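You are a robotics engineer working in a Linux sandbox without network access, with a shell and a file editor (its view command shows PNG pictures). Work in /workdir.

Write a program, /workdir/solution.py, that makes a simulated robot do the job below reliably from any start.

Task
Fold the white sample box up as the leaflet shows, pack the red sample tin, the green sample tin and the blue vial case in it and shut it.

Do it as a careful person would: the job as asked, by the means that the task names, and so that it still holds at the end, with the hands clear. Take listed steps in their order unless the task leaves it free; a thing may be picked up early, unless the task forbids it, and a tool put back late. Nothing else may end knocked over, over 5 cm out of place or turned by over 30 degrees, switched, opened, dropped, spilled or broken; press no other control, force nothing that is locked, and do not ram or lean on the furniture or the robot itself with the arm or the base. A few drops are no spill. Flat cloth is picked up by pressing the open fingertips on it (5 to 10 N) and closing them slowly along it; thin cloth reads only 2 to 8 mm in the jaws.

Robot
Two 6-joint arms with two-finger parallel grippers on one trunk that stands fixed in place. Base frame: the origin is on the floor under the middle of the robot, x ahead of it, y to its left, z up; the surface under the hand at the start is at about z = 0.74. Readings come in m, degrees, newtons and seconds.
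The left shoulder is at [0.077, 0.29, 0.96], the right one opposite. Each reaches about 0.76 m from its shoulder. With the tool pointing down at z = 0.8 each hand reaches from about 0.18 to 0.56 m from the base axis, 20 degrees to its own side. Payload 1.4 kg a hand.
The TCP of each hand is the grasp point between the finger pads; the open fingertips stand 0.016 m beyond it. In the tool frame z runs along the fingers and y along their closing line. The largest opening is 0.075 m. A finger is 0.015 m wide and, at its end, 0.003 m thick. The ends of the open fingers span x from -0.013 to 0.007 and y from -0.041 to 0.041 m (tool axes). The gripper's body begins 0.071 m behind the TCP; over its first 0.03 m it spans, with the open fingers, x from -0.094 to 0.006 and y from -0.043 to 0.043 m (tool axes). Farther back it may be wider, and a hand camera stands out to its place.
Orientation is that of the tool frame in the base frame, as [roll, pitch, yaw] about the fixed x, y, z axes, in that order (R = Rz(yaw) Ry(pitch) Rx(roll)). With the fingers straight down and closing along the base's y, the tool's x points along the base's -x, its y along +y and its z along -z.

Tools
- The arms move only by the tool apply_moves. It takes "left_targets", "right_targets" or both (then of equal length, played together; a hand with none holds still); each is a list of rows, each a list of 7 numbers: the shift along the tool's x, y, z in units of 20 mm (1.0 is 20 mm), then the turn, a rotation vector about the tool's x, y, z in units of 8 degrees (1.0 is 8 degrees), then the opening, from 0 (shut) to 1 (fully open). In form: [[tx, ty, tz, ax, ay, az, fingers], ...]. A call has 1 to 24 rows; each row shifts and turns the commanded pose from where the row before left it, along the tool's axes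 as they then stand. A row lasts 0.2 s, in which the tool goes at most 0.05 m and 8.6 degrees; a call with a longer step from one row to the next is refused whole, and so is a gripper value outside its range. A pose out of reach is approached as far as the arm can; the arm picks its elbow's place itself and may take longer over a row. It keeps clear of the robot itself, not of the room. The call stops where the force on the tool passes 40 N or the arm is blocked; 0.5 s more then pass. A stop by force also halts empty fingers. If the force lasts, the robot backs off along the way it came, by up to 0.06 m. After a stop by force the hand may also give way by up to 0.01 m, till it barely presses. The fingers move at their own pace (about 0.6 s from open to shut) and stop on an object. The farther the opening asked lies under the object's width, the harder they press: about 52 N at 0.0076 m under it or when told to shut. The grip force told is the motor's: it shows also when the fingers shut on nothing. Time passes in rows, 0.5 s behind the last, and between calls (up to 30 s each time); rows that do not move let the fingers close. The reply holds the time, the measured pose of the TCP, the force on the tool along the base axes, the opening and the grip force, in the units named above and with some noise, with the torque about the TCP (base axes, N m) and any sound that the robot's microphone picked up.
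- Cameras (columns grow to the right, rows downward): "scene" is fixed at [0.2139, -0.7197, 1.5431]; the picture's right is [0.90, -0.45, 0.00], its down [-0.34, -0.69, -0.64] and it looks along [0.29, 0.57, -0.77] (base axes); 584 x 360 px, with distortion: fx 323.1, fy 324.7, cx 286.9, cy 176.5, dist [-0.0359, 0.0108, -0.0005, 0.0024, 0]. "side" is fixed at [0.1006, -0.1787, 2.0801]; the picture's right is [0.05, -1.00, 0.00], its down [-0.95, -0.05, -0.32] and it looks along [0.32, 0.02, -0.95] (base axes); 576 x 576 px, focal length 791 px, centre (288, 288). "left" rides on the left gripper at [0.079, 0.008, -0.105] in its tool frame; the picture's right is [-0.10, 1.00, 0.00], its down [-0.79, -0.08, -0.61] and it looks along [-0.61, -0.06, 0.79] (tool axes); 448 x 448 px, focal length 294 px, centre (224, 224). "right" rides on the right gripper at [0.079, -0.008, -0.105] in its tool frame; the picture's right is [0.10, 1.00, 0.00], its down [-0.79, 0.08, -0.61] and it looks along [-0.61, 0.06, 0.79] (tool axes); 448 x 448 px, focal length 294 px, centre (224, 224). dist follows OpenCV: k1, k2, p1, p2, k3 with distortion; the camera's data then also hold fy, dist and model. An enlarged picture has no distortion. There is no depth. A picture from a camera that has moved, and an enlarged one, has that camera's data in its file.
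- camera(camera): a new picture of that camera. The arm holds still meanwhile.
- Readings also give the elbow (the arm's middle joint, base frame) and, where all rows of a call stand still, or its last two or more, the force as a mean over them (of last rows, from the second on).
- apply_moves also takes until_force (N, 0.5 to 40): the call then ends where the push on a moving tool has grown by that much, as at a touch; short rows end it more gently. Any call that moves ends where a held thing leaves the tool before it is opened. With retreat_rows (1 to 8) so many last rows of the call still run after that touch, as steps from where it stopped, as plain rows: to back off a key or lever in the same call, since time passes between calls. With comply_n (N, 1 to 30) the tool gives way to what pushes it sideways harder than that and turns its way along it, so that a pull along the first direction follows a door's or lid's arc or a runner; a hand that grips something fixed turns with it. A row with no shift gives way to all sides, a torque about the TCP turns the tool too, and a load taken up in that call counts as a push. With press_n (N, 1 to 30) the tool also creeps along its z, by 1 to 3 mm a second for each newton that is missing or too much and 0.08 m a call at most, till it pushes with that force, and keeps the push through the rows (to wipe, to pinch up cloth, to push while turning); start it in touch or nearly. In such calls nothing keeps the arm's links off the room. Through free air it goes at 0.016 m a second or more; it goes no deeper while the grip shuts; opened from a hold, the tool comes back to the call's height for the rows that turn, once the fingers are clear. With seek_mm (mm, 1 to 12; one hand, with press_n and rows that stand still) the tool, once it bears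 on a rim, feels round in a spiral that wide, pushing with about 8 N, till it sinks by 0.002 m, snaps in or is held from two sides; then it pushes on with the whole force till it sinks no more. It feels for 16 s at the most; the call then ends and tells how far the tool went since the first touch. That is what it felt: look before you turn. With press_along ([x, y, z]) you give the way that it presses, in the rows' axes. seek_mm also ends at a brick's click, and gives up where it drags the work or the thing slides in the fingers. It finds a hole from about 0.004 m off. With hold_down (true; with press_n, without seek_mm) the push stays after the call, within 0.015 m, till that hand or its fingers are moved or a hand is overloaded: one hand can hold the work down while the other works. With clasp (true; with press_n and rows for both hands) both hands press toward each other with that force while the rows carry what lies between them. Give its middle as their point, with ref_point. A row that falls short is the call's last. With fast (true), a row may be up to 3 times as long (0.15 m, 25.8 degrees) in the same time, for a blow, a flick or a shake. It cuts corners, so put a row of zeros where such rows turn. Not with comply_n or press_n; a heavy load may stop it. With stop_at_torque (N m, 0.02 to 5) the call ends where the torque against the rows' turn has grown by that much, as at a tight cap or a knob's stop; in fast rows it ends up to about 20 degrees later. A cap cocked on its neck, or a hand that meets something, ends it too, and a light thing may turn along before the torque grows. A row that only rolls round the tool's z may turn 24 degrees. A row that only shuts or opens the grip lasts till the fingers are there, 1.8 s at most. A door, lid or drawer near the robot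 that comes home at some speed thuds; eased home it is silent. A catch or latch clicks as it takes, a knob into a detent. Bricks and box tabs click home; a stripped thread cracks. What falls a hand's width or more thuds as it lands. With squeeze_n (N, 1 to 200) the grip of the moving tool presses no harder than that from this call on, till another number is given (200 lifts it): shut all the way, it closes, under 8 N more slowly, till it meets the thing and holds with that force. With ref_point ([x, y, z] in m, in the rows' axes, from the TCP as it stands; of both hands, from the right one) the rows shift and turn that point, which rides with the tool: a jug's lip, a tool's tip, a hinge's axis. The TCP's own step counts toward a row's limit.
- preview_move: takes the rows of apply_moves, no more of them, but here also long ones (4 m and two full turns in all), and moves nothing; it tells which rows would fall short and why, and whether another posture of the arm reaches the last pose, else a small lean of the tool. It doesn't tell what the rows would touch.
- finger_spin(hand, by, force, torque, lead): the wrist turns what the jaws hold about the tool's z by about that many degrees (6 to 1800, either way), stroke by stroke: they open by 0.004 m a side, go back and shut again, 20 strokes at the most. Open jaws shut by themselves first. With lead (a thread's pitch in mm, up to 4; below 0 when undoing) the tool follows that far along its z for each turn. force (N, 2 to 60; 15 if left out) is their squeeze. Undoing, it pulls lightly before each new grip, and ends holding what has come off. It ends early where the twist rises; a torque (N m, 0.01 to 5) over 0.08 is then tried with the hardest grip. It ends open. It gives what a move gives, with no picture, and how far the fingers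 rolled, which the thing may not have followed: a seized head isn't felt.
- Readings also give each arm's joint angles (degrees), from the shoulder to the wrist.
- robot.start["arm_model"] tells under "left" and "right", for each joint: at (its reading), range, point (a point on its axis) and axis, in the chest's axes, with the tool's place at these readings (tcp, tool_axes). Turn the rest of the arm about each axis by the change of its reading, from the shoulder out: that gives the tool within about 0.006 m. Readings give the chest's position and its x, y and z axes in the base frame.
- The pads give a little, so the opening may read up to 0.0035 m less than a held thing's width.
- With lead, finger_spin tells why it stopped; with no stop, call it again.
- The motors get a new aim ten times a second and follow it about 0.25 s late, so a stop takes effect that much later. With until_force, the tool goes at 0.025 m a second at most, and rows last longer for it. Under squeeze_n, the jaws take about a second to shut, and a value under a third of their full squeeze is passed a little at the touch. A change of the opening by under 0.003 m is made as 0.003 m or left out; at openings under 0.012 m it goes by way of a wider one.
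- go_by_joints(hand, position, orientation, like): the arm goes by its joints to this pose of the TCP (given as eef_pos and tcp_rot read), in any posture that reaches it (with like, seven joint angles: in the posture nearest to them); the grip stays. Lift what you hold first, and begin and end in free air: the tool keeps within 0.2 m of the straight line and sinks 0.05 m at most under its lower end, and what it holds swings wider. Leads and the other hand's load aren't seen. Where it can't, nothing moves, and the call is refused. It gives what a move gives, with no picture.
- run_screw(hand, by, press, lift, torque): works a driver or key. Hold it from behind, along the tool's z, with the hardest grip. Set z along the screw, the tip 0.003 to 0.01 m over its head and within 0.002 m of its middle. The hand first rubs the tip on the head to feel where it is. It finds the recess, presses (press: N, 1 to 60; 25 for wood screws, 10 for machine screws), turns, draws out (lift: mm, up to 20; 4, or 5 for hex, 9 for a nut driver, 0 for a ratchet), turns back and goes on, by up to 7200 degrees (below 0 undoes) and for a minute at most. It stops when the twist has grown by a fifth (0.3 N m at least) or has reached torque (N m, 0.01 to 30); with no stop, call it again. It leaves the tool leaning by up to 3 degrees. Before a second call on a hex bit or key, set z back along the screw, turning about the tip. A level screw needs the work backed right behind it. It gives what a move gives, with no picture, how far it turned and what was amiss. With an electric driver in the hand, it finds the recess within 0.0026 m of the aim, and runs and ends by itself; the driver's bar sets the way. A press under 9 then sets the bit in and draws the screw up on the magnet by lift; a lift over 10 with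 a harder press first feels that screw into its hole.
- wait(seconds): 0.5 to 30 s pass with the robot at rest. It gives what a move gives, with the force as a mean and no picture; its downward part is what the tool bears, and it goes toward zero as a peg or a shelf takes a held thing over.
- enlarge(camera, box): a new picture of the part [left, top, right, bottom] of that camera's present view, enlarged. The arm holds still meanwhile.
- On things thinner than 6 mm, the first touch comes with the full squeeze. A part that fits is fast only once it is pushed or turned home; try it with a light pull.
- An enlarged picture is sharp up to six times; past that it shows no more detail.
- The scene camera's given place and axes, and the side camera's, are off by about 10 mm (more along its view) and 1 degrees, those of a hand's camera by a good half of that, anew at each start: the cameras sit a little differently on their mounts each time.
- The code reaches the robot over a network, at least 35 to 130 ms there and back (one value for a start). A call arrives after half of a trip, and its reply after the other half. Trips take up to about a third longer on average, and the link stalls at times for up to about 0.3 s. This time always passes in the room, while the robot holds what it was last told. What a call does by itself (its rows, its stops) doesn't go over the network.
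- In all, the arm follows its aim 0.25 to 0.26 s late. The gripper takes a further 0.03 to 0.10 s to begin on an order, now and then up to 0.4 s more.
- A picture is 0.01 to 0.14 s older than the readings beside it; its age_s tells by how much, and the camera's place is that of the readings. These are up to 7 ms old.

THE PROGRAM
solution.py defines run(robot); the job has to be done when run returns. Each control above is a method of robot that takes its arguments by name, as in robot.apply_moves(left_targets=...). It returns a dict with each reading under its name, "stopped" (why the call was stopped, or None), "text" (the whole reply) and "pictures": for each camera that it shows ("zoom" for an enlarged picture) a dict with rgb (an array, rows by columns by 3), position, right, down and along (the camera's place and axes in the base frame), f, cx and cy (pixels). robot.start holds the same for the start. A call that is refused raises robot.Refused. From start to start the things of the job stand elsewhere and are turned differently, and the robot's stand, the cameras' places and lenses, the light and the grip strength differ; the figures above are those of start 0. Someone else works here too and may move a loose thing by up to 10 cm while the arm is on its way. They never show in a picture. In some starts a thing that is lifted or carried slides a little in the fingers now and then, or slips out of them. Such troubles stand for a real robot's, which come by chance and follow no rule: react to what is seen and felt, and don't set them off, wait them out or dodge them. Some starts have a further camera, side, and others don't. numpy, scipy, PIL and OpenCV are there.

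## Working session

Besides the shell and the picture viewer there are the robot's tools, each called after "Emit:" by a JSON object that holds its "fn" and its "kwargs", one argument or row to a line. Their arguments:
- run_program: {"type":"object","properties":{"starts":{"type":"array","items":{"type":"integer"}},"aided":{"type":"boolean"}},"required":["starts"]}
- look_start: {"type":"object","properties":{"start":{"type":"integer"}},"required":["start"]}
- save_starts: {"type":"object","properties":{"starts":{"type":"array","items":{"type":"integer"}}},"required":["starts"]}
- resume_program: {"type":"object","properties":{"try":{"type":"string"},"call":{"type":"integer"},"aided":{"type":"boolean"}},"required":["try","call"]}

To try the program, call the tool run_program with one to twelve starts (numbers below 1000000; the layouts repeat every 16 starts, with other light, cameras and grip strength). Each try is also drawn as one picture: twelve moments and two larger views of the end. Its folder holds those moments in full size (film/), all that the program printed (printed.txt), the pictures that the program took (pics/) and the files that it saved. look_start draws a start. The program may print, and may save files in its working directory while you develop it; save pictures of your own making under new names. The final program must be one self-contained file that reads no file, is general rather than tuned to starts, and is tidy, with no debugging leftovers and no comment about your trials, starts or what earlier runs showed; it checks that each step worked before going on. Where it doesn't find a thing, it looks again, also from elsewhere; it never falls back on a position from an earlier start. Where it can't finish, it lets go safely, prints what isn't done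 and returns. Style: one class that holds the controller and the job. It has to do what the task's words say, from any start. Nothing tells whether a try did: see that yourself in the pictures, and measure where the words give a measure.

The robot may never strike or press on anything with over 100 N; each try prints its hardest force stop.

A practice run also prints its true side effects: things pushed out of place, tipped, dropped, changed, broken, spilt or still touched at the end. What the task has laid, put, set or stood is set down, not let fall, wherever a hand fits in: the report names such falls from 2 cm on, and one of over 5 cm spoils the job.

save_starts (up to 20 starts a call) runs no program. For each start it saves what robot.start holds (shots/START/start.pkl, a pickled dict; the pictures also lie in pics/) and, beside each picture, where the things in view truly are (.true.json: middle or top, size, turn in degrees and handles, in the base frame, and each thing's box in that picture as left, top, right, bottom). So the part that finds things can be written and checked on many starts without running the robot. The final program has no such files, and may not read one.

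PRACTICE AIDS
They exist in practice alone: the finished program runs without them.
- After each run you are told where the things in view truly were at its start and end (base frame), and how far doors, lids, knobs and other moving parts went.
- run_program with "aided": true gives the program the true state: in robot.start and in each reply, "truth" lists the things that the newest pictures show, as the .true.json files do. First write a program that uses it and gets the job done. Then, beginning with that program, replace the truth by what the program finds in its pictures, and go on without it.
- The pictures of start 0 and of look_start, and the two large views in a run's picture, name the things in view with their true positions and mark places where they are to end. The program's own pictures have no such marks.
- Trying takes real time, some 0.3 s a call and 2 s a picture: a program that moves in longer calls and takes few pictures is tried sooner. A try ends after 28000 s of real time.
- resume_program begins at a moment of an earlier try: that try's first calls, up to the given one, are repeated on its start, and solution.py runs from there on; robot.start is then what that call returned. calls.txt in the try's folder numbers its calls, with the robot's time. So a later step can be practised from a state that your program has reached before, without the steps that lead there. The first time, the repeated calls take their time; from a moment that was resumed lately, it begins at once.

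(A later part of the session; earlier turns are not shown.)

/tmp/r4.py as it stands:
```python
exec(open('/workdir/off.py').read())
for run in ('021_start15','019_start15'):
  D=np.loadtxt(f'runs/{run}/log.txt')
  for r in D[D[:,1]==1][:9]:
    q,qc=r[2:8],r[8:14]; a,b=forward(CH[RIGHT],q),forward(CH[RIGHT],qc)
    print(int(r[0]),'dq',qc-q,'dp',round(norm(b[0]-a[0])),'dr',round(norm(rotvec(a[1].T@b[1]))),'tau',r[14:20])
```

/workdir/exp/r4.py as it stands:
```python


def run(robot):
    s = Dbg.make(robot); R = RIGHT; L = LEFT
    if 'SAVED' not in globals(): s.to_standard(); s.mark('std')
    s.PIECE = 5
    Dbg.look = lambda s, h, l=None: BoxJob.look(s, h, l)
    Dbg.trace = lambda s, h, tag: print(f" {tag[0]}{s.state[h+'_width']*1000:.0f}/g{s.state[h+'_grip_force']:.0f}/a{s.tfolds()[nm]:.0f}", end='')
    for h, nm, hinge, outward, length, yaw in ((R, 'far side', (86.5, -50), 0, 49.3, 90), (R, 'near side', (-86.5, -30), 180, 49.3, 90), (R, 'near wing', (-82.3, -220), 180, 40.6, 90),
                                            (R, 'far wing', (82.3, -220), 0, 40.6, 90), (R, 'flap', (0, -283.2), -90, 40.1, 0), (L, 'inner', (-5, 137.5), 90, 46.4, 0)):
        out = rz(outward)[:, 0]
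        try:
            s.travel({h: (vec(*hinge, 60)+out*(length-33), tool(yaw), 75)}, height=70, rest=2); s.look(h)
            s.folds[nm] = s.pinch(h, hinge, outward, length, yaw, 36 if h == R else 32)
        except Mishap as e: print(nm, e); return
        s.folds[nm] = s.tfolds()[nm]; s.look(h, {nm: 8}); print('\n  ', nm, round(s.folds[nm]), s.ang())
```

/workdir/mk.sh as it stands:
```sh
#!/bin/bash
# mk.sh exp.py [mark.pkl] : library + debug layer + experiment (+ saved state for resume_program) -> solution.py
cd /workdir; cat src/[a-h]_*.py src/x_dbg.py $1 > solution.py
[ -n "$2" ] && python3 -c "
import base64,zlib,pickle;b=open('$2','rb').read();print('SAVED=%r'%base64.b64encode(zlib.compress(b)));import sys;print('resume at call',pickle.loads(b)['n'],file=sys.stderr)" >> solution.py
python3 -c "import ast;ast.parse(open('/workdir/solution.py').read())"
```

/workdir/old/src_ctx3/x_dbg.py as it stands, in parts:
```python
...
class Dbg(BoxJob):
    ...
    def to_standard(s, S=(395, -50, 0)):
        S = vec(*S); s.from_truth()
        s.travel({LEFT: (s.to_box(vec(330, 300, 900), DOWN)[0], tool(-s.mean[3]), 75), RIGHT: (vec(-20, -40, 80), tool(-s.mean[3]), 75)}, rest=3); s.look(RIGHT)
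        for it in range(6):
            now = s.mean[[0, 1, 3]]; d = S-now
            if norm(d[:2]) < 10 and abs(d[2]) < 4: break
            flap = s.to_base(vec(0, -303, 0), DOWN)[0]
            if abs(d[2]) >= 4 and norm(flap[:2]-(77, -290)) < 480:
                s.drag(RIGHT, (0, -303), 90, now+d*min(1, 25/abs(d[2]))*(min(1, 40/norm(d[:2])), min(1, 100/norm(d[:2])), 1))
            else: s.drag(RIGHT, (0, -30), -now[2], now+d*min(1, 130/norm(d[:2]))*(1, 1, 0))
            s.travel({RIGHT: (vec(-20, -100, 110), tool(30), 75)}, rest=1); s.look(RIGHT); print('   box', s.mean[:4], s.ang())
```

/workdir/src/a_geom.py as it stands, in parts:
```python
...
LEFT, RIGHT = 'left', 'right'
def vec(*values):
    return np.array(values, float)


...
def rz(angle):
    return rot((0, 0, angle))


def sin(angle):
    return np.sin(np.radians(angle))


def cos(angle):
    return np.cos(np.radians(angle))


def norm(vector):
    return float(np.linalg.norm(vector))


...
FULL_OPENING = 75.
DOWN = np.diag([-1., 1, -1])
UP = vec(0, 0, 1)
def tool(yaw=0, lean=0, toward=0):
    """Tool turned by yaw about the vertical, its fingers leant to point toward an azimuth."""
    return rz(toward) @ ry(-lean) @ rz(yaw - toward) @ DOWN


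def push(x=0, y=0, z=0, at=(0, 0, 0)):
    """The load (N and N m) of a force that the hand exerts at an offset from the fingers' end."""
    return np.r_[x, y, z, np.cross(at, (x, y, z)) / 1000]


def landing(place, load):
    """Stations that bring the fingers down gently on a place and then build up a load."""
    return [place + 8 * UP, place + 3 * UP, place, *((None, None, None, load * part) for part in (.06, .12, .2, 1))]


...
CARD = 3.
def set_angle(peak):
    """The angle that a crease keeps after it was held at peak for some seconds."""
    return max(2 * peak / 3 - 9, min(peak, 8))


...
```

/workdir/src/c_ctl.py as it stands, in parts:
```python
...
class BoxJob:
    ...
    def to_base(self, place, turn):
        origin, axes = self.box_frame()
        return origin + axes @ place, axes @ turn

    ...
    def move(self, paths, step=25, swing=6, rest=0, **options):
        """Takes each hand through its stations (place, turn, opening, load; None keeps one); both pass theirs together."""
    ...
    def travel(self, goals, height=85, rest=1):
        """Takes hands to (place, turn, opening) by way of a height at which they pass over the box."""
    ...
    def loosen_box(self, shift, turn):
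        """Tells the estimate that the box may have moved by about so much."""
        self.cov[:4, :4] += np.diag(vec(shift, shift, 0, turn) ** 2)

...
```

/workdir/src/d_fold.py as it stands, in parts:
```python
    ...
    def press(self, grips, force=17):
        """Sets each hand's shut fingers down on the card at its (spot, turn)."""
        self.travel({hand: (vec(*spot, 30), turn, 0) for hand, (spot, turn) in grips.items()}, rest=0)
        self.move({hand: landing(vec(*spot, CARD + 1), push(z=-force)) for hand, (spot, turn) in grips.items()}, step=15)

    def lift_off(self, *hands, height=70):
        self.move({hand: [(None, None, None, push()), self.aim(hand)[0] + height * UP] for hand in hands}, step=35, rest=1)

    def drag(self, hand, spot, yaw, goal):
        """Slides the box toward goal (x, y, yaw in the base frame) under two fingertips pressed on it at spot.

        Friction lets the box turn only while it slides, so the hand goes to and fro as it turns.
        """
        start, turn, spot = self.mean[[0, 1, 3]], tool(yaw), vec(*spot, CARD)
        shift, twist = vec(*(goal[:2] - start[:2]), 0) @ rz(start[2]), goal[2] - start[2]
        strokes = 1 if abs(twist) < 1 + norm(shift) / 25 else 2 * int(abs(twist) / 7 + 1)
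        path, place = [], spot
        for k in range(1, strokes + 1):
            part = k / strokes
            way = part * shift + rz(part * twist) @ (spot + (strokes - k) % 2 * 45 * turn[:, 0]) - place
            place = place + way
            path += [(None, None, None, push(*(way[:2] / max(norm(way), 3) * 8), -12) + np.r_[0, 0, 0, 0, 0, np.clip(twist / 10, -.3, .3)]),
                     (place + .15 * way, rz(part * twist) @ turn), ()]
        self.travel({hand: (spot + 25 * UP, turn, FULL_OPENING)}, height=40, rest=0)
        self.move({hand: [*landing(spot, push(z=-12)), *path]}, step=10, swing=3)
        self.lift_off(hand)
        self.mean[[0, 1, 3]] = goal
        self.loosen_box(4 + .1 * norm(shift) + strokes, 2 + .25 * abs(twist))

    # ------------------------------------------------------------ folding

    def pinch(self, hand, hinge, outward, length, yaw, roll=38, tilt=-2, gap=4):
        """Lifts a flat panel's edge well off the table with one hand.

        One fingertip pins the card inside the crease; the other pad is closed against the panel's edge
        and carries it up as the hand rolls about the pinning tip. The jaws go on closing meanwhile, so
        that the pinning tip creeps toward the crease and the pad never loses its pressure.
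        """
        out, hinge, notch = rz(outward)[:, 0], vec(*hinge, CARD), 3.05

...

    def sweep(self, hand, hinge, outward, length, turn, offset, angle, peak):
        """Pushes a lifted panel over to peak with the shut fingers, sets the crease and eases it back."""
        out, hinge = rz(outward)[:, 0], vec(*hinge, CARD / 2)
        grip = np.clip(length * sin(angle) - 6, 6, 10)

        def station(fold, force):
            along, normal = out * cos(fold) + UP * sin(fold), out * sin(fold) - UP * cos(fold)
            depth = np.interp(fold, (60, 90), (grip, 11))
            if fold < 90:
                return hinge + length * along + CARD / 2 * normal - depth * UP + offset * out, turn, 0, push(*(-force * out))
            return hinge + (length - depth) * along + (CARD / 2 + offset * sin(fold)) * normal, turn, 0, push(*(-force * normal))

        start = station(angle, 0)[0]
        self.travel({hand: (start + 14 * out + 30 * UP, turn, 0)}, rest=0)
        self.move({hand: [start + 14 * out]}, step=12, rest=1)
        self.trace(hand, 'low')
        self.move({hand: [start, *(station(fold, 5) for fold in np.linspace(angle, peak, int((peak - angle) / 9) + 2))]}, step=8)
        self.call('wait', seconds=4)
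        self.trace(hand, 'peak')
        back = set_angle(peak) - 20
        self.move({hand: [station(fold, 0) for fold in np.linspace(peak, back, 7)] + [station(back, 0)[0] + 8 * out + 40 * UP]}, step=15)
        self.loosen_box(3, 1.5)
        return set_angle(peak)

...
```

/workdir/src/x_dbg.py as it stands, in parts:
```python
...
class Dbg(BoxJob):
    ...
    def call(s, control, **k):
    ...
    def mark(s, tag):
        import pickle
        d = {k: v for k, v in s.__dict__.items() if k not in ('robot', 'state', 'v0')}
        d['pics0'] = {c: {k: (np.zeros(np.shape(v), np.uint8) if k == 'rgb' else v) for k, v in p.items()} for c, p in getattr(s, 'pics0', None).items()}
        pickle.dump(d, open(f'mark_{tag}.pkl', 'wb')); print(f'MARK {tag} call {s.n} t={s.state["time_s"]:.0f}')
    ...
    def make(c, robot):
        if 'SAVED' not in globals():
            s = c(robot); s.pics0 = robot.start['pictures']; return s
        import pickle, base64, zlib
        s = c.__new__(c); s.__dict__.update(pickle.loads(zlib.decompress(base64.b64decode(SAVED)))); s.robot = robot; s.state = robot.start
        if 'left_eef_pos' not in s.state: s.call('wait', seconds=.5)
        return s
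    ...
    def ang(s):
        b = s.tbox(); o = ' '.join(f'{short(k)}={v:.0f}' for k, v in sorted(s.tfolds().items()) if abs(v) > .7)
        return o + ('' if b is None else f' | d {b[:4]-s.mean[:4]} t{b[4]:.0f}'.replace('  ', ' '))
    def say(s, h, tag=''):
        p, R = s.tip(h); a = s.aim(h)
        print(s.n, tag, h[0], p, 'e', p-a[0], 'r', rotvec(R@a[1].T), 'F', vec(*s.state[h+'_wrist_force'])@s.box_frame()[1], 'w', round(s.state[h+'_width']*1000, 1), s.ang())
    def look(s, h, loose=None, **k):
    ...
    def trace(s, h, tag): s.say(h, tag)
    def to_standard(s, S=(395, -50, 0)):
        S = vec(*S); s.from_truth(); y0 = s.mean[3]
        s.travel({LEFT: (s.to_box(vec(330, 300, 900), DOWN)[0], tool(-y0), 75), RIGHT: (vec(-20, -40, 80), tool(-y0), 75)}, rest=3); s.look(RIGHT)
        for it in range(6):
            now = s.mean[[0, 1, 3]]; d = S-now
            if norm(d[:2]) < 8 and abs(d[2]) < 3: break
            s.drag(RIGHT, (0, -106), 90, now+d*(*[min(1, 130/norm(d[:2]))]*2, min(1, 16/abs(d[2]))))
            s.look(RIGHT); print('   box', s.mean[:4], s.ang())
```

Emit:
{"fn": "run_program", "kwargs": {
  "starts": [15,14],
  "aided": true
}}

```text
start 15: the program ran to its end; ended at 163 s after 93 calls; force stops 0; side effects: none; picture: runs/032_start15/film.png
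truly, at the start (base frame, m): white sample box middle [0.353, -0.045, 0.741], turned -172.0 degrees; red sample tin middle [0.588, 0.24, 0.75], turned 145.0 degrees; white sample box inside top [0.353, -0.047, 0.743], turned -172.0 degrees; green sample tin middle [0.267, 0.242, 0.75], turned -108.0 degrees; blue vial case middle [0.358, 0.295, 0.75], turned -3.0 degrees; white sample box right side middle [0.243, -0.061, 0.741], turned to 0.0 degrees (shut 90.0, open 0.0); white sample box right front ear middle [0.228, 0.045, 0.741], turned to -0.0 degrees (shut 90.0, open 0.0); white sample box front wall middle [0.338, 0.06, 0.741], turned to -0.0 degrees (shut 90.0, open 0.0); white sample box wall top middle [0.334, 0.088, 0.741], turned to -0.0 degrees (shut 90.0, open 0.0); white sample box inner wall middle [0.33, 0.115, 0.741], turned to 0.0 degrees (shut 90.0, open 0.0); white sample box right back ear middle [0.258, -0.166, 0.741], turned to 0.0 degrees (shut 90.0, open 0.0); white sample box back wall middle [0.368, -0.15, 0.741], turned to -0.0 degrees (shut 90.0, open 0.0); white sample box left side middle [0.463, -0.029, 0.741], turned to 0.0 degrees (shut 90.0, open 0.0); white sample box left front ear middle [0.447, 0.077, 0.741], turned to -0.0 degrees (shut 90.0, open 0.0); white sample box left back ear middle [0.478, -0.134, 0.741], turned to 0.0 degrees (shut 90.0, open 0.0); white sample box right lid wing middle [0.283, -0.268, 0.741], turned to 0.0 degrees (shut 90.0, open 0.0)
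truly, at the end (base frame, m): white sample box middle [0.397, -0.05, 0.742], turned -178.0 degrees; red sample tin middle [0.588, 0.24, 0.75], turned 145.0 degrees; white sample box inside top [0.397, -0.052, 0.743], turned -178.0 degrees; green sample tin middle [0.267, 0.242, 0.75], turned -108.0 degrees; blue vial case middle [0.358, 0.295, 0.75], turned -3.0 degrees; white sample box inner wall middle [0.391, 0.111, 0.742], turned to 0.1 degrees (shut 90.0, open 0.0); white sample box lid flap middle [0.409, -0.354, 0.743], turned to 3.7 degrees (shut 90.0, open 0.0); white sample box wall top middle [0.392, 0.084, 0.742], turned to 1.1 degrees (shut 90.0, open 0.0); white sample box front wall middle [0.393, 0.056, 0.742], turned to -0.1 degrees (shut 90.0, open 0.0); white sample box lid middle [0.405, -0.257, 0.741], turned to 0.0 degrees (shut 90.0, open 0.0); white sample box right front ear middle [0.282, 0.053, 0.742], turned to 0.2 degrees (shut 90.0, open 0.0); white sample box left front ear middle [0.504, 0.061, 0.742], turned to 0.2 degrees (shut 90.0, open 0.0); white sample box left lid wing middle [0.506, -0.257, 0.742], turned to 2.1 degrees (shut 90.0, open 0.0); white sample box right lid wing middle [0.304, -0.264, 0.743], turned to 5.0 degrees (shut 90.0, open 0.0); white sample box right side middle [0.286, -0.054, 0.742], turned to 0.3 degrees (shut 90.0, open 0.0); white sample box left side middle [0.508, -0.046, 0.742], turned to 0.2 degrees (shut 90.0, open 0.0)
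truly, parts that move: white sample box right side turns from 90 (shut) to 0 (open) degrees: 0 at the start, 0 to 1 on the way, 0.3 at the end; white sample box right front ear turns from 90 (shut) to 0 (open) degrees: -0 at the start, -0 to 0.2 on the way, 0.2 at the end; white sample box front wall turns from 90 (shut) to 0 (open) degrees: -0 at the start, -0.1 to 0.9 on the way, -0.1 at the end; white sample box wall top turns from 90 (shut) to 0 (open) degrees: -0 at the start, -0 to 7.5 on the way, 1.1 at the end; white sample box inner wall turns from 90 (shut) to 0 (open) degrees: 0 at the start, 0 to 7.1 on the way, 0.1 at the end; white sample box right back ear turns from 90 (shut) to 0 (open) degrees: 0 at the start, 0 to 0.3 on the way, 0.2 at the end; white sample box back wall turns from 90 (shut) to 0 (open) degrees: -0 at the start, -0.3 to 0.3 on the way, -0.2 at the end; white sample box left side turns from 90 (shut) to 0 (open) degrees: 0 at the start, 0 to 1.1 on the way, 0.2 at the end
4 look r ok 184 / 200 dp [-1.5 -8.7 -2.8] dr [-1.   2.8  0.3] 
10 look r ok 254 / 256 dp [  3.6 -23.2   1.6] dr [-0.6 -0.2 -5.3] 
   box [381.5 -30.2 740.    5.1] nw=1 | d [-1.5 1.2 0.5 0.9] t0
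15 look r ok 285 / 284 dp [ -4.7 -17.4   0.2] dr [-0.  -0.1 -2.9] 
   box [394.2 -32.8 740.    2.8] fw=1 nw=1 | d [-0.2 1.8 0.5 0.2] t0
20 look r ok 271 / 271 dp [ -7.  -14.1  -0.1] dr [-0.  -0.  -2.2] 
   box [397.7 -35.7 740.    2.2] fw=1 nw=1 | d [-0.7 2.7 0.5 0.8] t0
25 look r ok 271 / 272 dp [ -8.2 -17.7  -0.2] dr [-0.   0.  -1.7] 
   box [399.6 -32.2 740.    1.7] fw=1 nw=1 | d [-0.6 3.2 0.5 0.3] t0
29 look r ok 269 / 269 dp [3.  6.  0.2] dr [-0.  -0.  -0.3] 
   box [391.5 -56.  740.    0.4] fw=1 nw=1 | d [0.5 2. 0.5 0.6] t0
MARK std call 29 t=61
 c72/g2/a0 c71/g9/a1 r62/g0/a0 r58/g0/a0 r49/g0/a0
   far side -1 fw=1 | d [ 3.9 4.9 -0.5 0.8] t0
 c72/g0/a0 c70/g5/a0 c68/g14/a1 r60/g0/a0 r56/g0/a0 r52/g0/a0
   near side 0 nw=1 | d [4.1 2.4 0.5 1.1] t0
 c71/g0/a1 c68/g0/a1 c67/g11/a2 r62/g11/a20 r56/g0/a5 r46/g0/a5
   near wing 6 fw=1 nw=5 | d [3.9 4.8 0.5 1.1] t0
 c72/g0/a1 c70/g4/a2 c68/g13/a2 r59/g0/a2 r56/g0/a2 r47/g0/a2
   far wing 2 fw=2 nw=5 | d [3.6 6.5 0.5 1.1] t0
 c73/g5/a0 c71/g14/a1 r63/g3/a20 r58/g0/a4 r52/g0/a4
   flap 5 fw=2 flap=4 nw=5 | d [4.5 7.2 0.5 0.9] t0
 c72/g0/a-0 c69/g0/a-0 c68/g10/a-0 r65/g12/a7 r56/g0/a0 r52/g0/a0
   inner 1 fw=2 flap=4 nw=5 top=1 | d [5. 8.1 0.5 0.8] t0

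start 14: the program crashed; ended at 22 s after 8 calls; force stops 1, the hardest at 40 N; side effects: none; picture: runs/032_start14/film.png
truly, at the start (base frame, m): white sample box middle [0.449, -0.041, 0.741], turned 159.0 degrees; red sample tin middle [0.385, 0.234, 0.75], turned 1.0 degrees; white sample box inside top [0.448, -0.042, 0.743], turned 159.0 degrees; green sample tin middle [0.458, 0.22, 0.75], turned 84.0 degrees; blue vial case middle [0.55, 0.235, 0.75], turned -29.0 degrees; white sample box right back ear middle [0.307, -0.1, 0.741], turned to 0.0 degrees (shut 90.0, open 0.0); white sample box right side middle [0.345, -0.001, 0.741], turned to 0.0 degrees (shut 90.0, open 0.0); white sample box right lid wing middle [0.279, -0.201, 0.741], turned to 0.0 degrees (shut 90.0, open 0.0); white sample box back wall middle [0.411, -0.14, 0.741], turned to -0.0 degrees (shut 90.0, open 0.0); white sample box right front ear middle [0.383, 0.099, 0.741], turned to -0.0 degrees (shut 90.0, open 0.0); white sample box lid middle [0.374, -0.234, 0.741], turned to 0.0 degrees (shut 90.0, open 0.0); white sample box front wall middle [0.487, 0.059, 0.741], turned to -0.0 degrees (shut 90.0, open 0.0); white sample box wall top middle [0.497, 0.085, 0.741], turned to -0.0 degrees (shut 90.0, open 0.0); white sample box inner wall middle [0.506, 0.11, 0.741], turned to 0.0 degrees (shut 90.0, open 0.0); white sample box left back ear middle [0.514, -0.179, 0.741], turned to 0.0 degrees (shut 90.0, open 0.0); white sample box left side middle [0.552, -0.08, 0.741], turned to 0.0 degrees (shut 90.0, open 0.0)
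truly, at the end (base frame, m): white sample box middle [0.429, -0.067, 0.742], turned 164.0 degrees; red sample tin middle [0.385, 0.234, 0.75], turned 1.0 degrees; white sample box inside top [0.428, -0.068, 0.743], turned 164.0 degrees; green sample tin middle [0.458, 0.22, 0.75], turned 84.0 degrees; blue vial case middle [0.55, 0.235, 0.75], turned -29.0 degrees; white sample box back wall middle [0.4, -0.169, 0.741], turned to 0.0 degrees (shut 90.0, open 0.0); white sample box right back ear middle [0.294, -0.139, 0.742], turned to 0.4 degrees (shut 90.0, open 0.0); white sample box lid middle [0.373, -0.266, 0.742], turned to -0.0 degrees (shut 90.0, open 0.0); white sample box left back ear middle [0.507, -0.198, 0.742], turned to 0.4 degrees (shut 90.0, open 0.0); white sample box right side middle [0.322, -0.037, 0.742], turned to 0.4 degrees (shut 90.0, open 0.0); white sample box right lid wing middle [0.275, -0.243, 0.742], turned to 0.5 degrees (shut 90.0, open 0.0); white sample box left side middle [0.536, -0.096, 0.742], turned to 0.4 degrees (shut 90.0, open 0.0); white sample box left lid wing middle [0.47, -0.296, 0.742], turned to 0.7 degrees (shut 90.0, open 0.0); white sample box front wall middle [0.457, 0.036, 0.742], turned to -0.0 degrees (shut 90.0, open 0.0); white sample box lid flap middle [0.347, -0.359, 0.742], turned to 0.0 degrees (shut 90.0, open 0.0); white sample box right front ear middle [0.351, 0.067, 0.742], turned to -0.0 degrees (shut 90.0, open 0.0)
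truly, parts that move: white sample box right back ear turns from 90 (shut) to 0 (open) degrees: 0 at the start, 0 to 0.4 on the way, 0.4 at the end; white sample box right side turns from 90 (shut) to 0 (open) degrees: 0 at the start, 0 to 0.4 on the way, 0.4 at the end; white sample box right lid wing turns from 90 (shut) to 0 (open) degrees: 0 at the start, 0 to 0.5 on the way, 0.5 at the end; white sample box back wall turns from 90 (shut) to 0 (open) degrees: -0 at the start, -0 to -0 on the way, 0 at the end; white sample box right front ear turns from 90 (shut) to 0 (open) degrees: -0 at the start, -0.1 to -0 on the way, -0 at the end; white sample box lid turns from 90 (shut) to 0 (open) degrees: 0 at the start, 0 to 0 on the way, -0 at the end; white sample box front wall turns from 90 (shut) to 0 (open) degrees: -0 at the start, -0 to -0 on the way, -0 at the end; white sample box wall top turns from 90 (shut) to 0 (open) degrees: -0 at the start, -0 to -0 on the way, -0 at the end
4 look r ok 155 / 156 dp [-2.1  1.4 -2. ] dr [ 1.4 -1.   0.1] 
   MSG 8 stops so far: 1, the hardest at 40 N
   MSG 8 stopped in row 11 (right hand): the force on the tool passed its limit at 40 N (the readings are from after the stop); the commanded pose is now the measured one
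Traceback (most recent call last):
  File "solution.py", line 818, in run
    if 'SAVED' not in globals(): s.to_standard(); s.mark('std')
                                 ~~~~~~~~~~~~~^^
  File "solution.py", line 812, in to_standard
    s.drag(RIGHT, (0, -106), 90, now+d*(*[min(1, 130/norm(d[:2]))]*2, min(1, 16/abs(d[2]))))
    ~~~~~~^^^^^^^^^^^^^^^^^^^^^^^^^^^^^^^^^^^^^^^^^^^^^^^^^^^^^^^^^^^^^^^^^^^^^^^^^^^^^^^^^^
  File "solution.py", line 616, in drag
    self.move({hand: [*landing(spot, push(z=-12)), *path]}, step=10, swing=3)
    ~~~~~~~~~^^^^^^^^^^^^^^^^^^^^^^^^^^^^^^^^^^^^^^^^^^^^^^^^^^^^^^^^^^^^^^^^
  File "solution.py", line 479, in move
    raise Mishap(f'a move was cut short ({trouble})')
<run_path>.Mishap: a move was cut short (stopped in row 11 (right hand): the force on the tool passed its limit at 40 N (the readings are from after the stop); the commanded pose is now the measured one)
```

```bash
cd /workdir
python3 - <<'EOF'
s=open('src/d_fold.py').read()
a=s.index('    def pinch('); b=s.index('    def sweep(')
new='''    def pinch(self, hand, hinge, outward, length, yaw, roll=42, tilt=-3, gap=5, share=.2, rest=1.5):
        """Lifts a flat panel's edge well off the table with one hand.

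        One pad is closed against the panel's edge while the other fingertip, pressed on the card, slides up
        to the crease. The hand then rolls about the crease, and the pad carries the edge along.
        """
        out, hinge = rz(outward)[:, 0], vec(*hinge, CARD)

        def station(inset, lean, width, opening, force=20, share=1.):
            half = (out * cos(lean) + UP * sin(lean)) * width / 2
            return hinge - inset * out + half, tool(yaw, lean, outward), opening, push(z=-force, at=-half * share)

        span = length + rest
        widths = span + 3.05 * np.arange(5, -1, -1)
        inset = widths[0] - gap - length
        down = station(inset, tilt, widths[0], widths[0], share=share)
        self.move({hand: [(down[0] + 25 * UP, *down[1:3]), *landing(down[0], down[3])]}, step=15)
        for width in widths[1:]:
            inset = min(inset, width - length + 3)
            self.move({hand: [station(inset, tilt, width, width, share=share)]}, rest=1)
            self.trace(hand, 'close')
        path = [station(inset, lean, span, span) for lean in np.linspace(tilt, roll, 16)[1:]]
        for k in range(0, 15, self.PIECE):
            self.move({hand: path[k:k + self.PIECE]}, rest=1)
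            self.trace(hand, 'roll')
        self.move({hand: [station(inset, roll, span + 8, FULL_OPENING, 10), station(inset, roll, FULL_OPENING, FULL_OPENING, 10),
                          station(inset, roll / 2, FULL_OPENING, FULL_OPENING, 0), (down[0] + 70 * UP, tool(yaw))]},
                  step=35, swing=8, rest=1)
        self.loosen_box(4, 1)
        return set_angle(roll)

'''
s=s[:a]+new+s[b:]
open('src/d_fold.py','w').write(s)
EOF
sed -i 's/s.PIECE = 5/s.PIECE = 3/; s/36 if h == R else 32/42 if h == R else 36/' exp/r4.py; ./mk.sh exp/r4.py runs/032_start15/mark_std.pkl
```

```text
resume at call 29
```

Emit:
{"fn": "resume_program", "kwargs": {
  "try": "032_start15",
  "call": 29,
  "aided": true
}}

```text
start 15: the program ran to its end; ended at 190 s after 90 calls; force stops 0; side effects: none; picture: runs/033_start15/film.png
truly, at the start (base frame, m): white sample box middle [0.353, -0.045, 0.741], turned -172.0 degrees; red sample tin middle [0.588, 0.24, 0.75], turned 145.0 degrees; white sample box inside top [0.353, -0.047, 0.743], turned -172.0 degrees; green sample tin middle [0.267, 0.242, 0.75], turned -108.0 degrees; blue vial case middle [0.358, 0.295, 0.75], turned -3.0 degrees; white sample box right side middle [0.243, -0.061, 0.741], turned to 0.0 degrees (shut 90.0, open 0.0); white sample box right front ear middle [0.228, 0.045, 0.741], turned to -0.0 degrees (shut 90.0, open 0.0); white sample box front wall middle [0.338, 0.06, 0.741], turned to -0.0 degrees (shut 90.0, open 0.0); white sample box wall top middle [0.334, 0.088, 0.741], turned to -0.0 degrees (shut 90.0, open 0.0); white sample box inner wall middle [0.33, 0.115, 0.741], turned to 0.0 degrees (shut 90.0, open 0.0); white sample box right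 back ear middle [0.258, -0.166, 0.741], turned to 0.0 degrees (shut 90.0, open 0.0); white sample box back wall middle [0.368, -0.15, 0.741], turned to -0.0 degrees (shut 90.0, open 0.0); white sample box left side middle [0.463, -0.029, 0.741], turned to 0.0 degrees (shut 90.0, open 0.0); white sample box left front ear middle [0.447, 0.077, 0.741], turned to -0.0 degrees (shut 90.0, open 0.0); white sample box left back ear middle [0.478, -0.134, 0.741], turned to 0.0 degrees (shut 90.0, open 0.0); white sample box right lid wing middle [0.283, -0.268, 0.741], turned to 0.0 degrees (shut 90.0, open 0.0)
truly, at the end (base frame, m): white sample box middle [0.39, -0.051, 0.742], turned -179.0 degrees; red sample tin middle [0.588, 0.24, 0.75], turned 145.0 degrees; white sample box inside top [0.39, -0.053, 0.743], turned -179.0 degrees; green sample tin middle [0.267, 0.242, 0.75], turned -108.0 degrees; blue vial case middle [0.358, 0.295, 0.75], turned -3.0 degrees; white sample box inner wall middle [0.387, 0.11, 0.746], turned to 9.8 degrees (shut 90.0, open 0.0); white sample box wall top middle [0.388, 0.083, 0.742], turned to 0.7 degrees (shut 90.0, open 0.0); white sample box lid flap middle [0.395, -0.355, 0.742], turned to 0.3 degrees (shut 90.0, open 0.0); white sample box front wall middle [0.388, 0.055, 0.742], turned to -0.2 degrees (shut 90.0, open 0.0); white sample box lid middle [0.393, -0.258, 0.741], turned to 0.0 degrees (shut 90.0, open 0.0); white sample box right front ear middle [0.277, 0.054, 0.743], turned to 0.2 degrees (shut 90.0, open 0.0); white sample box left front ear middle [0.499, 0.058, 0.747], turned to -0.0 degrees (shut 90.0, open 0.0); white sample box left lid wing middle [0.494, -0.26, 0.743], turned to 4.9 degrees (shut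 90.0, open 0.0); white sample box right lid wing middle [0.292, -0.263, 0.742], turned to 0.4 degrees (shut 90.0, open 0.0); white sample box right side middle [0.279, -0.053, 0.743], turned to 2.5 degrees (shut 90.0, open 0.0); white sample box left side middle [0.5, -0.049, 0.747], turned to 12.0 degrees (shut 90.0, open 0.0)
truly, parts that move: white sample box right side turns from 90 (shut) to 0 (open) degrees: 0 at the start, 0 to 10.5 on the way, 2.5 at the end; white sample box right front ear turns from 90 (shut) to 0 (open) degrees: -0 at the start, -0 to 0.2 on the way, 0.2 at the end; white sample box front wall turns from 90 (shut) to 0 (open) degrees: -0 at the start, -0.7 to 0.4 on the way, -0.2 at the end; white sample box wall top turns from 90 (shut) to 0 (open) degrees: -0 at the start, -0 to 11.2 on the way, 0.7 at the end; white sample box inner wall turns from 90 (shut) to 0 (open) degrees: 0 at the start, -0.1 to 31.6 on the way, 9.8 at the end; white sample box right back ear turns from 90 (shut) to 0 (open) degrees: 0 at the start, 0 to 0.3 on the way, 0.3 at the end; white sample box back wall turns from 90 (shut) to 0 (open) degrees: -0 at the start, -0.1 to 0.2 on the way, -0 at the end; white sample box left side turns from 90 (shut) to 0 (open) degrees: 0 at the start, 0 to 29.8 on the way, 12 at the end
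 c62/g0/a0 c59/g0/a0 c57/g3/a0 c54/g3/a0 c52/g12/a0 r52/g10/a10 r52/g8/a20 r51/g4/a30 r50/g0/a12 r49/g0/a12
   far side 13 fs=12 fw=1 | d [ 3.7 4.8 -0.5 0.7] t0
 c64/g3/a0 c60/g1/a0 c58/g5/a1 c56/g13/a0 c52/g7/a1 r52/g6/a10 r50/g0/a2 r50/g0/a2 r50/g0/a2 r50/g0/a2
   near side 2 fs=12 ns=2 nw=1 | d [ 4.2 2.6 -0.5 1.1] t0
 c54/g0/a1 c51/g0/a1 c48/g0/a1 c46/g3/a0 c43/g5/a1 r43/g3/a10 r41/g0/a0 r41/g0/a0 r41/g0/a0 r41/g0/a0
   near wing 2 fw=1 ns=2 | d [4.3 5.3 0.5 1. ] t0
 c54/g0/a1 c52/g5/a1 c50/g10/a2 c46/g6/a1 c44/g7/a1 r43/g5/a12 r43/g3/a22 r42/g0/a5 r42/g0/a5 r42/g0/a5
   far wing 6 fs=12 fw=5 | d [3.7 7.2 0.5 1.2] t0
 c55/g4/a0 c52/g5/a0 c50/g12/a0 c47/g11/a1 c43/g4/a2 r43/g4/a10 r41/g0/a0 r41/g0/a0 r41/g0/a0 r41/g0/a0
   flap 3 fw=5 | d [4. 7.3 0.5 0.9] t0
 c60/g0/a0 c57/g3/a0 c56/g5/a0 c54/g13/a-0 c50/g13/a0 r50/g12/a6 r50/g11/a11 r50/g9/a15 r49/g7/a23 r49/g4/a32
   inner 11 fs=12 fw=5 inner=10 ns=2 | d [3.9 8.5 0.5 0.9] t0
```

```bash
cd /workdir
python3 - <<'EOF'
s=open('src/d_fold.py').read()
a=s.index('    def pinch('); b=s.index('    def sweep(')
new='''    def pinch(self, hand, hinge, outward, length, yaw, roll=42, tilt=-3.5, gap=5, rest=-5, squeeze=10, inward=4):
        """Lifts a flat panel's edge well off the table with one hand.

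        One pad is closed against the panel's edge while the other fingertip, pressed on the card, slides
        just over the crease. The hand then rolls about the crease and takes the panel along.
        """
        out, hinge = rz(outward)[:, 0], vec(*hinge, CARD)

        def station(inset, lean, width, opening, force=20, share=1., inward=0):
            along = out * cos(lean) + UP * sin(lean)
            return (hinge - inset * out + along * width / 2, tool(yaw, lean, outward), opening,
                    push(*(-force * UP - inward * along), at=-along * width / 2 * share))

        span = length + rest
        down = station(15 - gap, tilt, length + 15, length + 15, share=.2)
        self.move({hand: [(down[0] + 25 * UP, *down[1:3]), *landing(down[0], down[3])]}, step=15)
        self.move({hand: [station(min(15 - gap, width - length + 2), tilt, width, width, share=.2)
                          for width in np.linspace(length + 15, span, 6)[1:]]}, rest=1)
        self.trace(hand, 'close')
        self.move({hand: [station(rest + 2, tilt, span, span + 3.2, share=.7)]}, rest=1)
        self.trace(hand, 'open')
        self.move({hand: [station(rest + 2, tilt, span, span - 8, share=.7, inward=inward)]}, rest=4, squeeze_n=squeeze)
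        self.trace(hand, 'bite')
        path = [station(rest + 2, lean, span, span - 8, inward=inward) for lean in np.linspace(tilt, roll, 25)[1:]]
        for k in range(0, 24, self.PIECE):
            self.move({hand: path[k:k + self.PIECE]}, rest=1)
            self.trace(hand, 'roll')
        self.move({hand: [station(rest, roll, span + 8, FULL_OPENING, 10), station(rest, roll, FULL_OPENING, FULL_OPENING, 10),
                          station(rest, roll / 2, FULL_OPENING, FULL_OPENING, 0), (down[0] + 70 * UP, tool(yaw))]},
                  step=35, swing=8, rest=1, squeeze_n=200)
        self.loosen_box(4, 1)
        return set_angle(roll)

'''
s=s[:a]+new+s[b:]
open('src/d_fold.py','w').write(s)
EOF
sed -i 's/s.PIECE = 3/s.PIECE = 6/' exp/r4.py; ./mk.sh exp/r4.py runs/032_start15/mark_std.pkl
```

```text
resume at call 29
```

Emit:
{"fn": "resume_program", "kwargs": {
  "try": "032_start15",
  "call": 29,
  "aided": true
}}

```text
start 15: the program ran to its end; ended at 193 s after 72 calls; force stops 0; side effects: none; picture: runs/034_start15/film.png
truly, at the start (base frame, m): white sample box middle [0.353, -0.045, 0.741], turned -172.0 degrees; red sample tin middle [0.588, 0.24, 0.75], turned 145.0 degrees; white sample box inside top [0.353, -0.047, 0.743], turned -172.0 degrees; green sample tin middle [0.267, 0.242, 0.75], turned -108.0 degrees; blue vial case middle [0.358, 0.295, 0.75], turned -3.0 degrees; white sample box right side middle [0.243, -0.061, 0.741], turned to 0.0 degrees (shut 90.0, open 0.0); white sample box right front ear middle [0.228, 0.045, 0.741], turned to -0.0 degrees (shut 90.0, open 0.0); white sample box front wall middle [0.338, 0.06, 0.741], turned to -0.0 degrees (shut 90.0, open 0.0); white sample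 box wall top middle [0.334, 0.088, 0.741], turned to -0.0 degrees (shut 90.0, open 0.0); white sample box inner wall middle [0.33, 0.115, 0.741], turned to 0.0 degrees (shut 90.0, open 0.0); white sample box right back ear middle [0.258, -0.166, 0.741], turned to 0.0 degrees (shut 90.0, open 0.0); white sample box back wall middle [0.368, -0.15, 0.741], turned to -0.0 degrees (shut 90.0, open 0.0); white sample box left side middle [0.463, -0.029, 0.741], turned to 0.0 degrees (shut 90.0, open 0.0); white sample box left front ear middle [0.447, 0.077, 0.741], turned to -0.0 degrees (shut 90.0, open 0.0); white sample box left back ear middle [0.478, -0.134, 0.741], turned to 0.0 degrees (shut 90.0, open 0.0); white sample box right lid wing middle [0.283, -0.268, 0.741], turned to 0.0 degrees (shut 90.0, open 0.0)
truly, at the end (base frame, m): white sample box middle [0.388, -0.052, 0.742], turned -176.0 degrees; red sample tin middle [0.588, 0.24, 0.75], turned 145.0 degrees; white sample box inside top [0.389, -0.054, 0.743], turned -176.0 degrees; green sample tin middle [0.267, 0.242, 0.75], turned -108.0 degrees; blue vial case middle [0.358, 0.295, 0.75], turned -3.0 degrees; white sample box inner wall middle [0.378, 0.109, 0.746], turned to 11.2 degrees (shut 90.0, open 0.0); white sample box lid flap middle [0.408, -0.355, 0.747], turned to 16.4 degrees (shut 90.0, open 0.0); white sample box wall top middle [0.38, 0.081, 0.742], turned to -1.4 degrees (shut 90.0, open 0.0); white sample box front wall middle [0.382, 0.054, 0.742], turned to -0.4 degrees (shut 90.0, open 0.0); white sample box lid middle [0.402, -0.259, 0.741], turned to 0.0 degrees (shut 90.0, open 0.0); white sample box right front ear middle [0.272, 0.048, 0.75], turned to 0.1 degrees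 (shut 90.0, open 0.0); white sample box left front ear middle [0.491, 0.062, 0.749], turned to -0.1 degrees (shut 90.0, open 0.0); white sample box left lid wing middle [0.502, -0.256, 0.747], turned to 17.2 degrees (shut 90.0, open 0.0); white sample box right lid wing middle [0.302, -0.269, 0.747], turned to 17.8 degrees (shut 90.0, open 0.0); white sample box right side middle [0.279, -0.059, 0.749], turned to 17.9 degrees (shut 90.0, open 0.0); white sample box left side middle [0.498, -0.045, 0.749], turned to 17.3 degrees (shut 90.0, open 0.0)
truly, parts that move: white sample box right side turns from 90 (shut) to 0 (open) degrees: 0 at the start, 0 to 45.7 on the way, 17.9 at the end; white sample box right front ear turns from 90 (shut) to 0 (open) degrees: -0 at the start, -0 to 0.2 on the way, 0.1 at the end; white sample box front wall turns from 90 (shut) to 0 (open) degrees: -0 at the start, -0.4 to 0.6 on the way, -0.4 at the end; white sample box wall top turns from 90 (shut) to 0 (open) degrees: -0 at the start, -1.4 to 2.1 on the way, -1.4 at the end; white sample box inner wall turns from 90 (shut) to 0 (open) degrees: 0 at the start, 0 to 36.8 on the way, 11.2 at the end; white sample box right back ear turns from 90 (shut) to 0 (open) degrees: 0 at the start, 0 to 0.4 on the way, 0.4 at the end; white sample box back wall turns from 90 (shut) to 0 (open) degrees: -0 at the start, -0.2 to 0.4 on the way, -0 at the end; white sample box left side turns from 90 (shut) to 0 (open) degrees: 0 at the start, 0 to 44.2 on the way, 17.3 at the end
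 c46/g6/a-0 o48/g0/a0 b44/g8/a0 r44/g7/a11 r44/g7/a22 r44/g7/a33 r44/g7/a44
   far side 18 fs=17 fw=1 | d [ 4.4 5.1 -0.5 0.3] t0
 c46/g8/a1 o46/g7/a1 b46/g7/a1 r46/g7/a12 r46/g6/a23 r44/g6/a35 r44/g7/a46
   near side 18 fs=17 ns=18 nw=1 | d [4.2 2.8 0.5 1.7] t0
 c36/g4/a0 o39/g0/a0 b35/g8/a0 r35/g8/a12 r35/g7/a23 r35/g7/a34 r35/g7/a45
   near wing 18 fw=1 ns=18 nw=18 | d [4. 5. 0.5 0.6] t0
 c37/g8/a2 o40/g0/a0 b36/g14/a0 r36/g13/a12 r36/g13/a23 r36/g12/a33 r36/g12/a44
   far wing 18 fs=17 fw=17 ns=18 nw=18 | d [3.7 6.8 0.5 1. ] t0
 c36/g8/a0 o39/g0/a0 b36/g10/a0 r36/g9/a10 r36/g9/a21 r36/g10/a32 r36/g9/a43
   flap 18 fw=17 flap=16 nw=18 | d [3.6 7.9 0.5 0.6] t0
 c44/g13/a1 o43/g11/a1 b43/g10/a1 r43/g10/a9 r43/g8/a18 r43/g8/a27 r43/g8/a37
   inner 9 fs=17 fw=17 flap=16 inner=11 ns=18 nw=18 top=-1 | d [4.6 9.2 0.5 1.4] t0
```

```bash
cd /workdir
python3 - <<'EOF'
s=open('src/d_fold.py').read()
a=s.index('    def drag('); b=s.index('    # ------------------------------------------------------------ folding')
new='''    def drag(self, hand, spot, goal):
        """Slides the box toward goal (x, y, yaw in the base frame) under two fingertips pressed on it at spot.

        Friction lets the box turn only while it slides, so the hand goes to and fro as it turns: across the
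        arm's own direction, as a push along that would jam.
        """
        start, spot = self.mean[[0, 1, 3]], vec(*spot, CARD)
        reach = self.to_base(spot, DOWN)[0] - self.arms[hand].chain.points[0]
        turn = tool(np.degrees(np.arctan2(reach[1], reach[0])) + 90 - start[2] - (goal[2] - start[2]) / 2)
        shift, twist = vec(*(goal[:2] - start[:2]), 0) @ rz(start[2]), goal[2] - start[2]
        strokes = 1 if abs(twist) < 2 + norm(shift) / 25 else 2 * int(abs(twist) / 7 + 1)
        path, place = [], spot
        for k in range(1, strokes + 1):
            part = k / strokes
            way = part * shift + rz(part * twist) @ (spot + (strokes - k) % 2 * 50 * turn[:, 0]) - place
            place, along = place + way, way / max(norm(way), 3)
            path += [(None, None, None, push(*(8 * along[:2]), -13) + np.r_[np.zeros(5), np.clip(twist / 10, -.4, .4)]),
                     (place + (.1 * norm(way) + 4) * along, rz(1.25 * part * twist) @ turn)]
        self.travel({hand: (spot + 25 * UP, turn, FULL_OPENING)}, height=40, rest=0)
        self.move({hand: [*landing(spot, push(z=-13)), *path]}, step=10, swing=3, rest=1)
        self.lift_off(hand)
        self.mean[[0, 1, 3]] = goal
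        self.loosen_box(4 + .1 * norm(shift) + strokes, 2 + .25 * abs(twist))

'''
s=s[:a]+new+s[b:]
s=s.replace('''        for k in range(0, 24, self.PIECE):
            self.move({hand: path[k:k + self.PIECE]}, rest=1)
            self.trace(hand, 'roll')
''','''        self.move({hand: path})
        self.call('wait', seconds=1.5)
        self.trace(hand, 'roll')
''').replace("        self.trace(hand, 'close')\n","").replace("        self.trace(hand, 'open')\n","").replace("        self.trace(hand, 'bite')\n","").replace('span + 3.2','span + 4')
open('src/d_fold.py','w').write(s)
s=open('src/x_dbg.py').read()
s=s.replace("s.drag(RIGHT, (0, -106), 90, now","s.drag(RIGHT, (0, -45), now").replace("norm(d[:2]) < 8 and abs(d[2]) < 3","norm(d[:2]) < 10 and abs(d[2]) < 4")
s=s.replace("'w', round(s.state[h+'_width']*1000, 1), s.ang())","'w', round(s.state[h+'_width']*1000, 1), 'g', round(s.state[h+'_grip_force']), s.ang())")
open('src/x_dbg.py','w').write(s)
EOF
cat > exp/s1.py <<'EOF'


def run(robot):
    s = Dbg.make(robot); R = RIGHT; L = LEFT
    s.to_standard(); s.mark('std')
    for h, nm, hinge, outward, length, yaw, roll in ((R, 'far side', (86.5, -50), 0, 49.3, 90, 50), (R, 'near side', (-86.5, -30), 180, 49.3, 90, 50)):
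        out = rz(outward)[:, 0]
        s.travel({h: (vec(*hinge, 60)+out*(length-30), tool(yaw), 75)}, height=70, rest=2); s.look(h)
        s.folds[nm] = s.pinch(h, hinge, outward, length, yaw, roll); s.look(h, {nm: 4})
    s.travel({R: (vec(0, -220, 100), tool(0), 75), L: (vec(0, 110, 80), tool(0, 25, -60), 75)}, rest=2); s.look(L)
    s.press({L: ((0, 60), tool(0, 30, -70))})
    for nm, sg, turn, off in (('far side', 1, tool(0, 18, 35), 8), ('near side', -1, tool(80, 10, 0), 4)):
        s.travel({R: (vec(sg*110, -45, 80), turn, 0)}, rest=2); s.look(R, {nm: 3})
        s.folds[nm] = s.sweep(R, (sg*86.5, -45), 90-90*sg, 49.3, turn, off, s.folds[nm], 142); s.look(R, {nm: 8}); print(s.ang())
    s.mark('sides')
EOF
./mk.sh exp/s1.py
```

```text
(no output)
```

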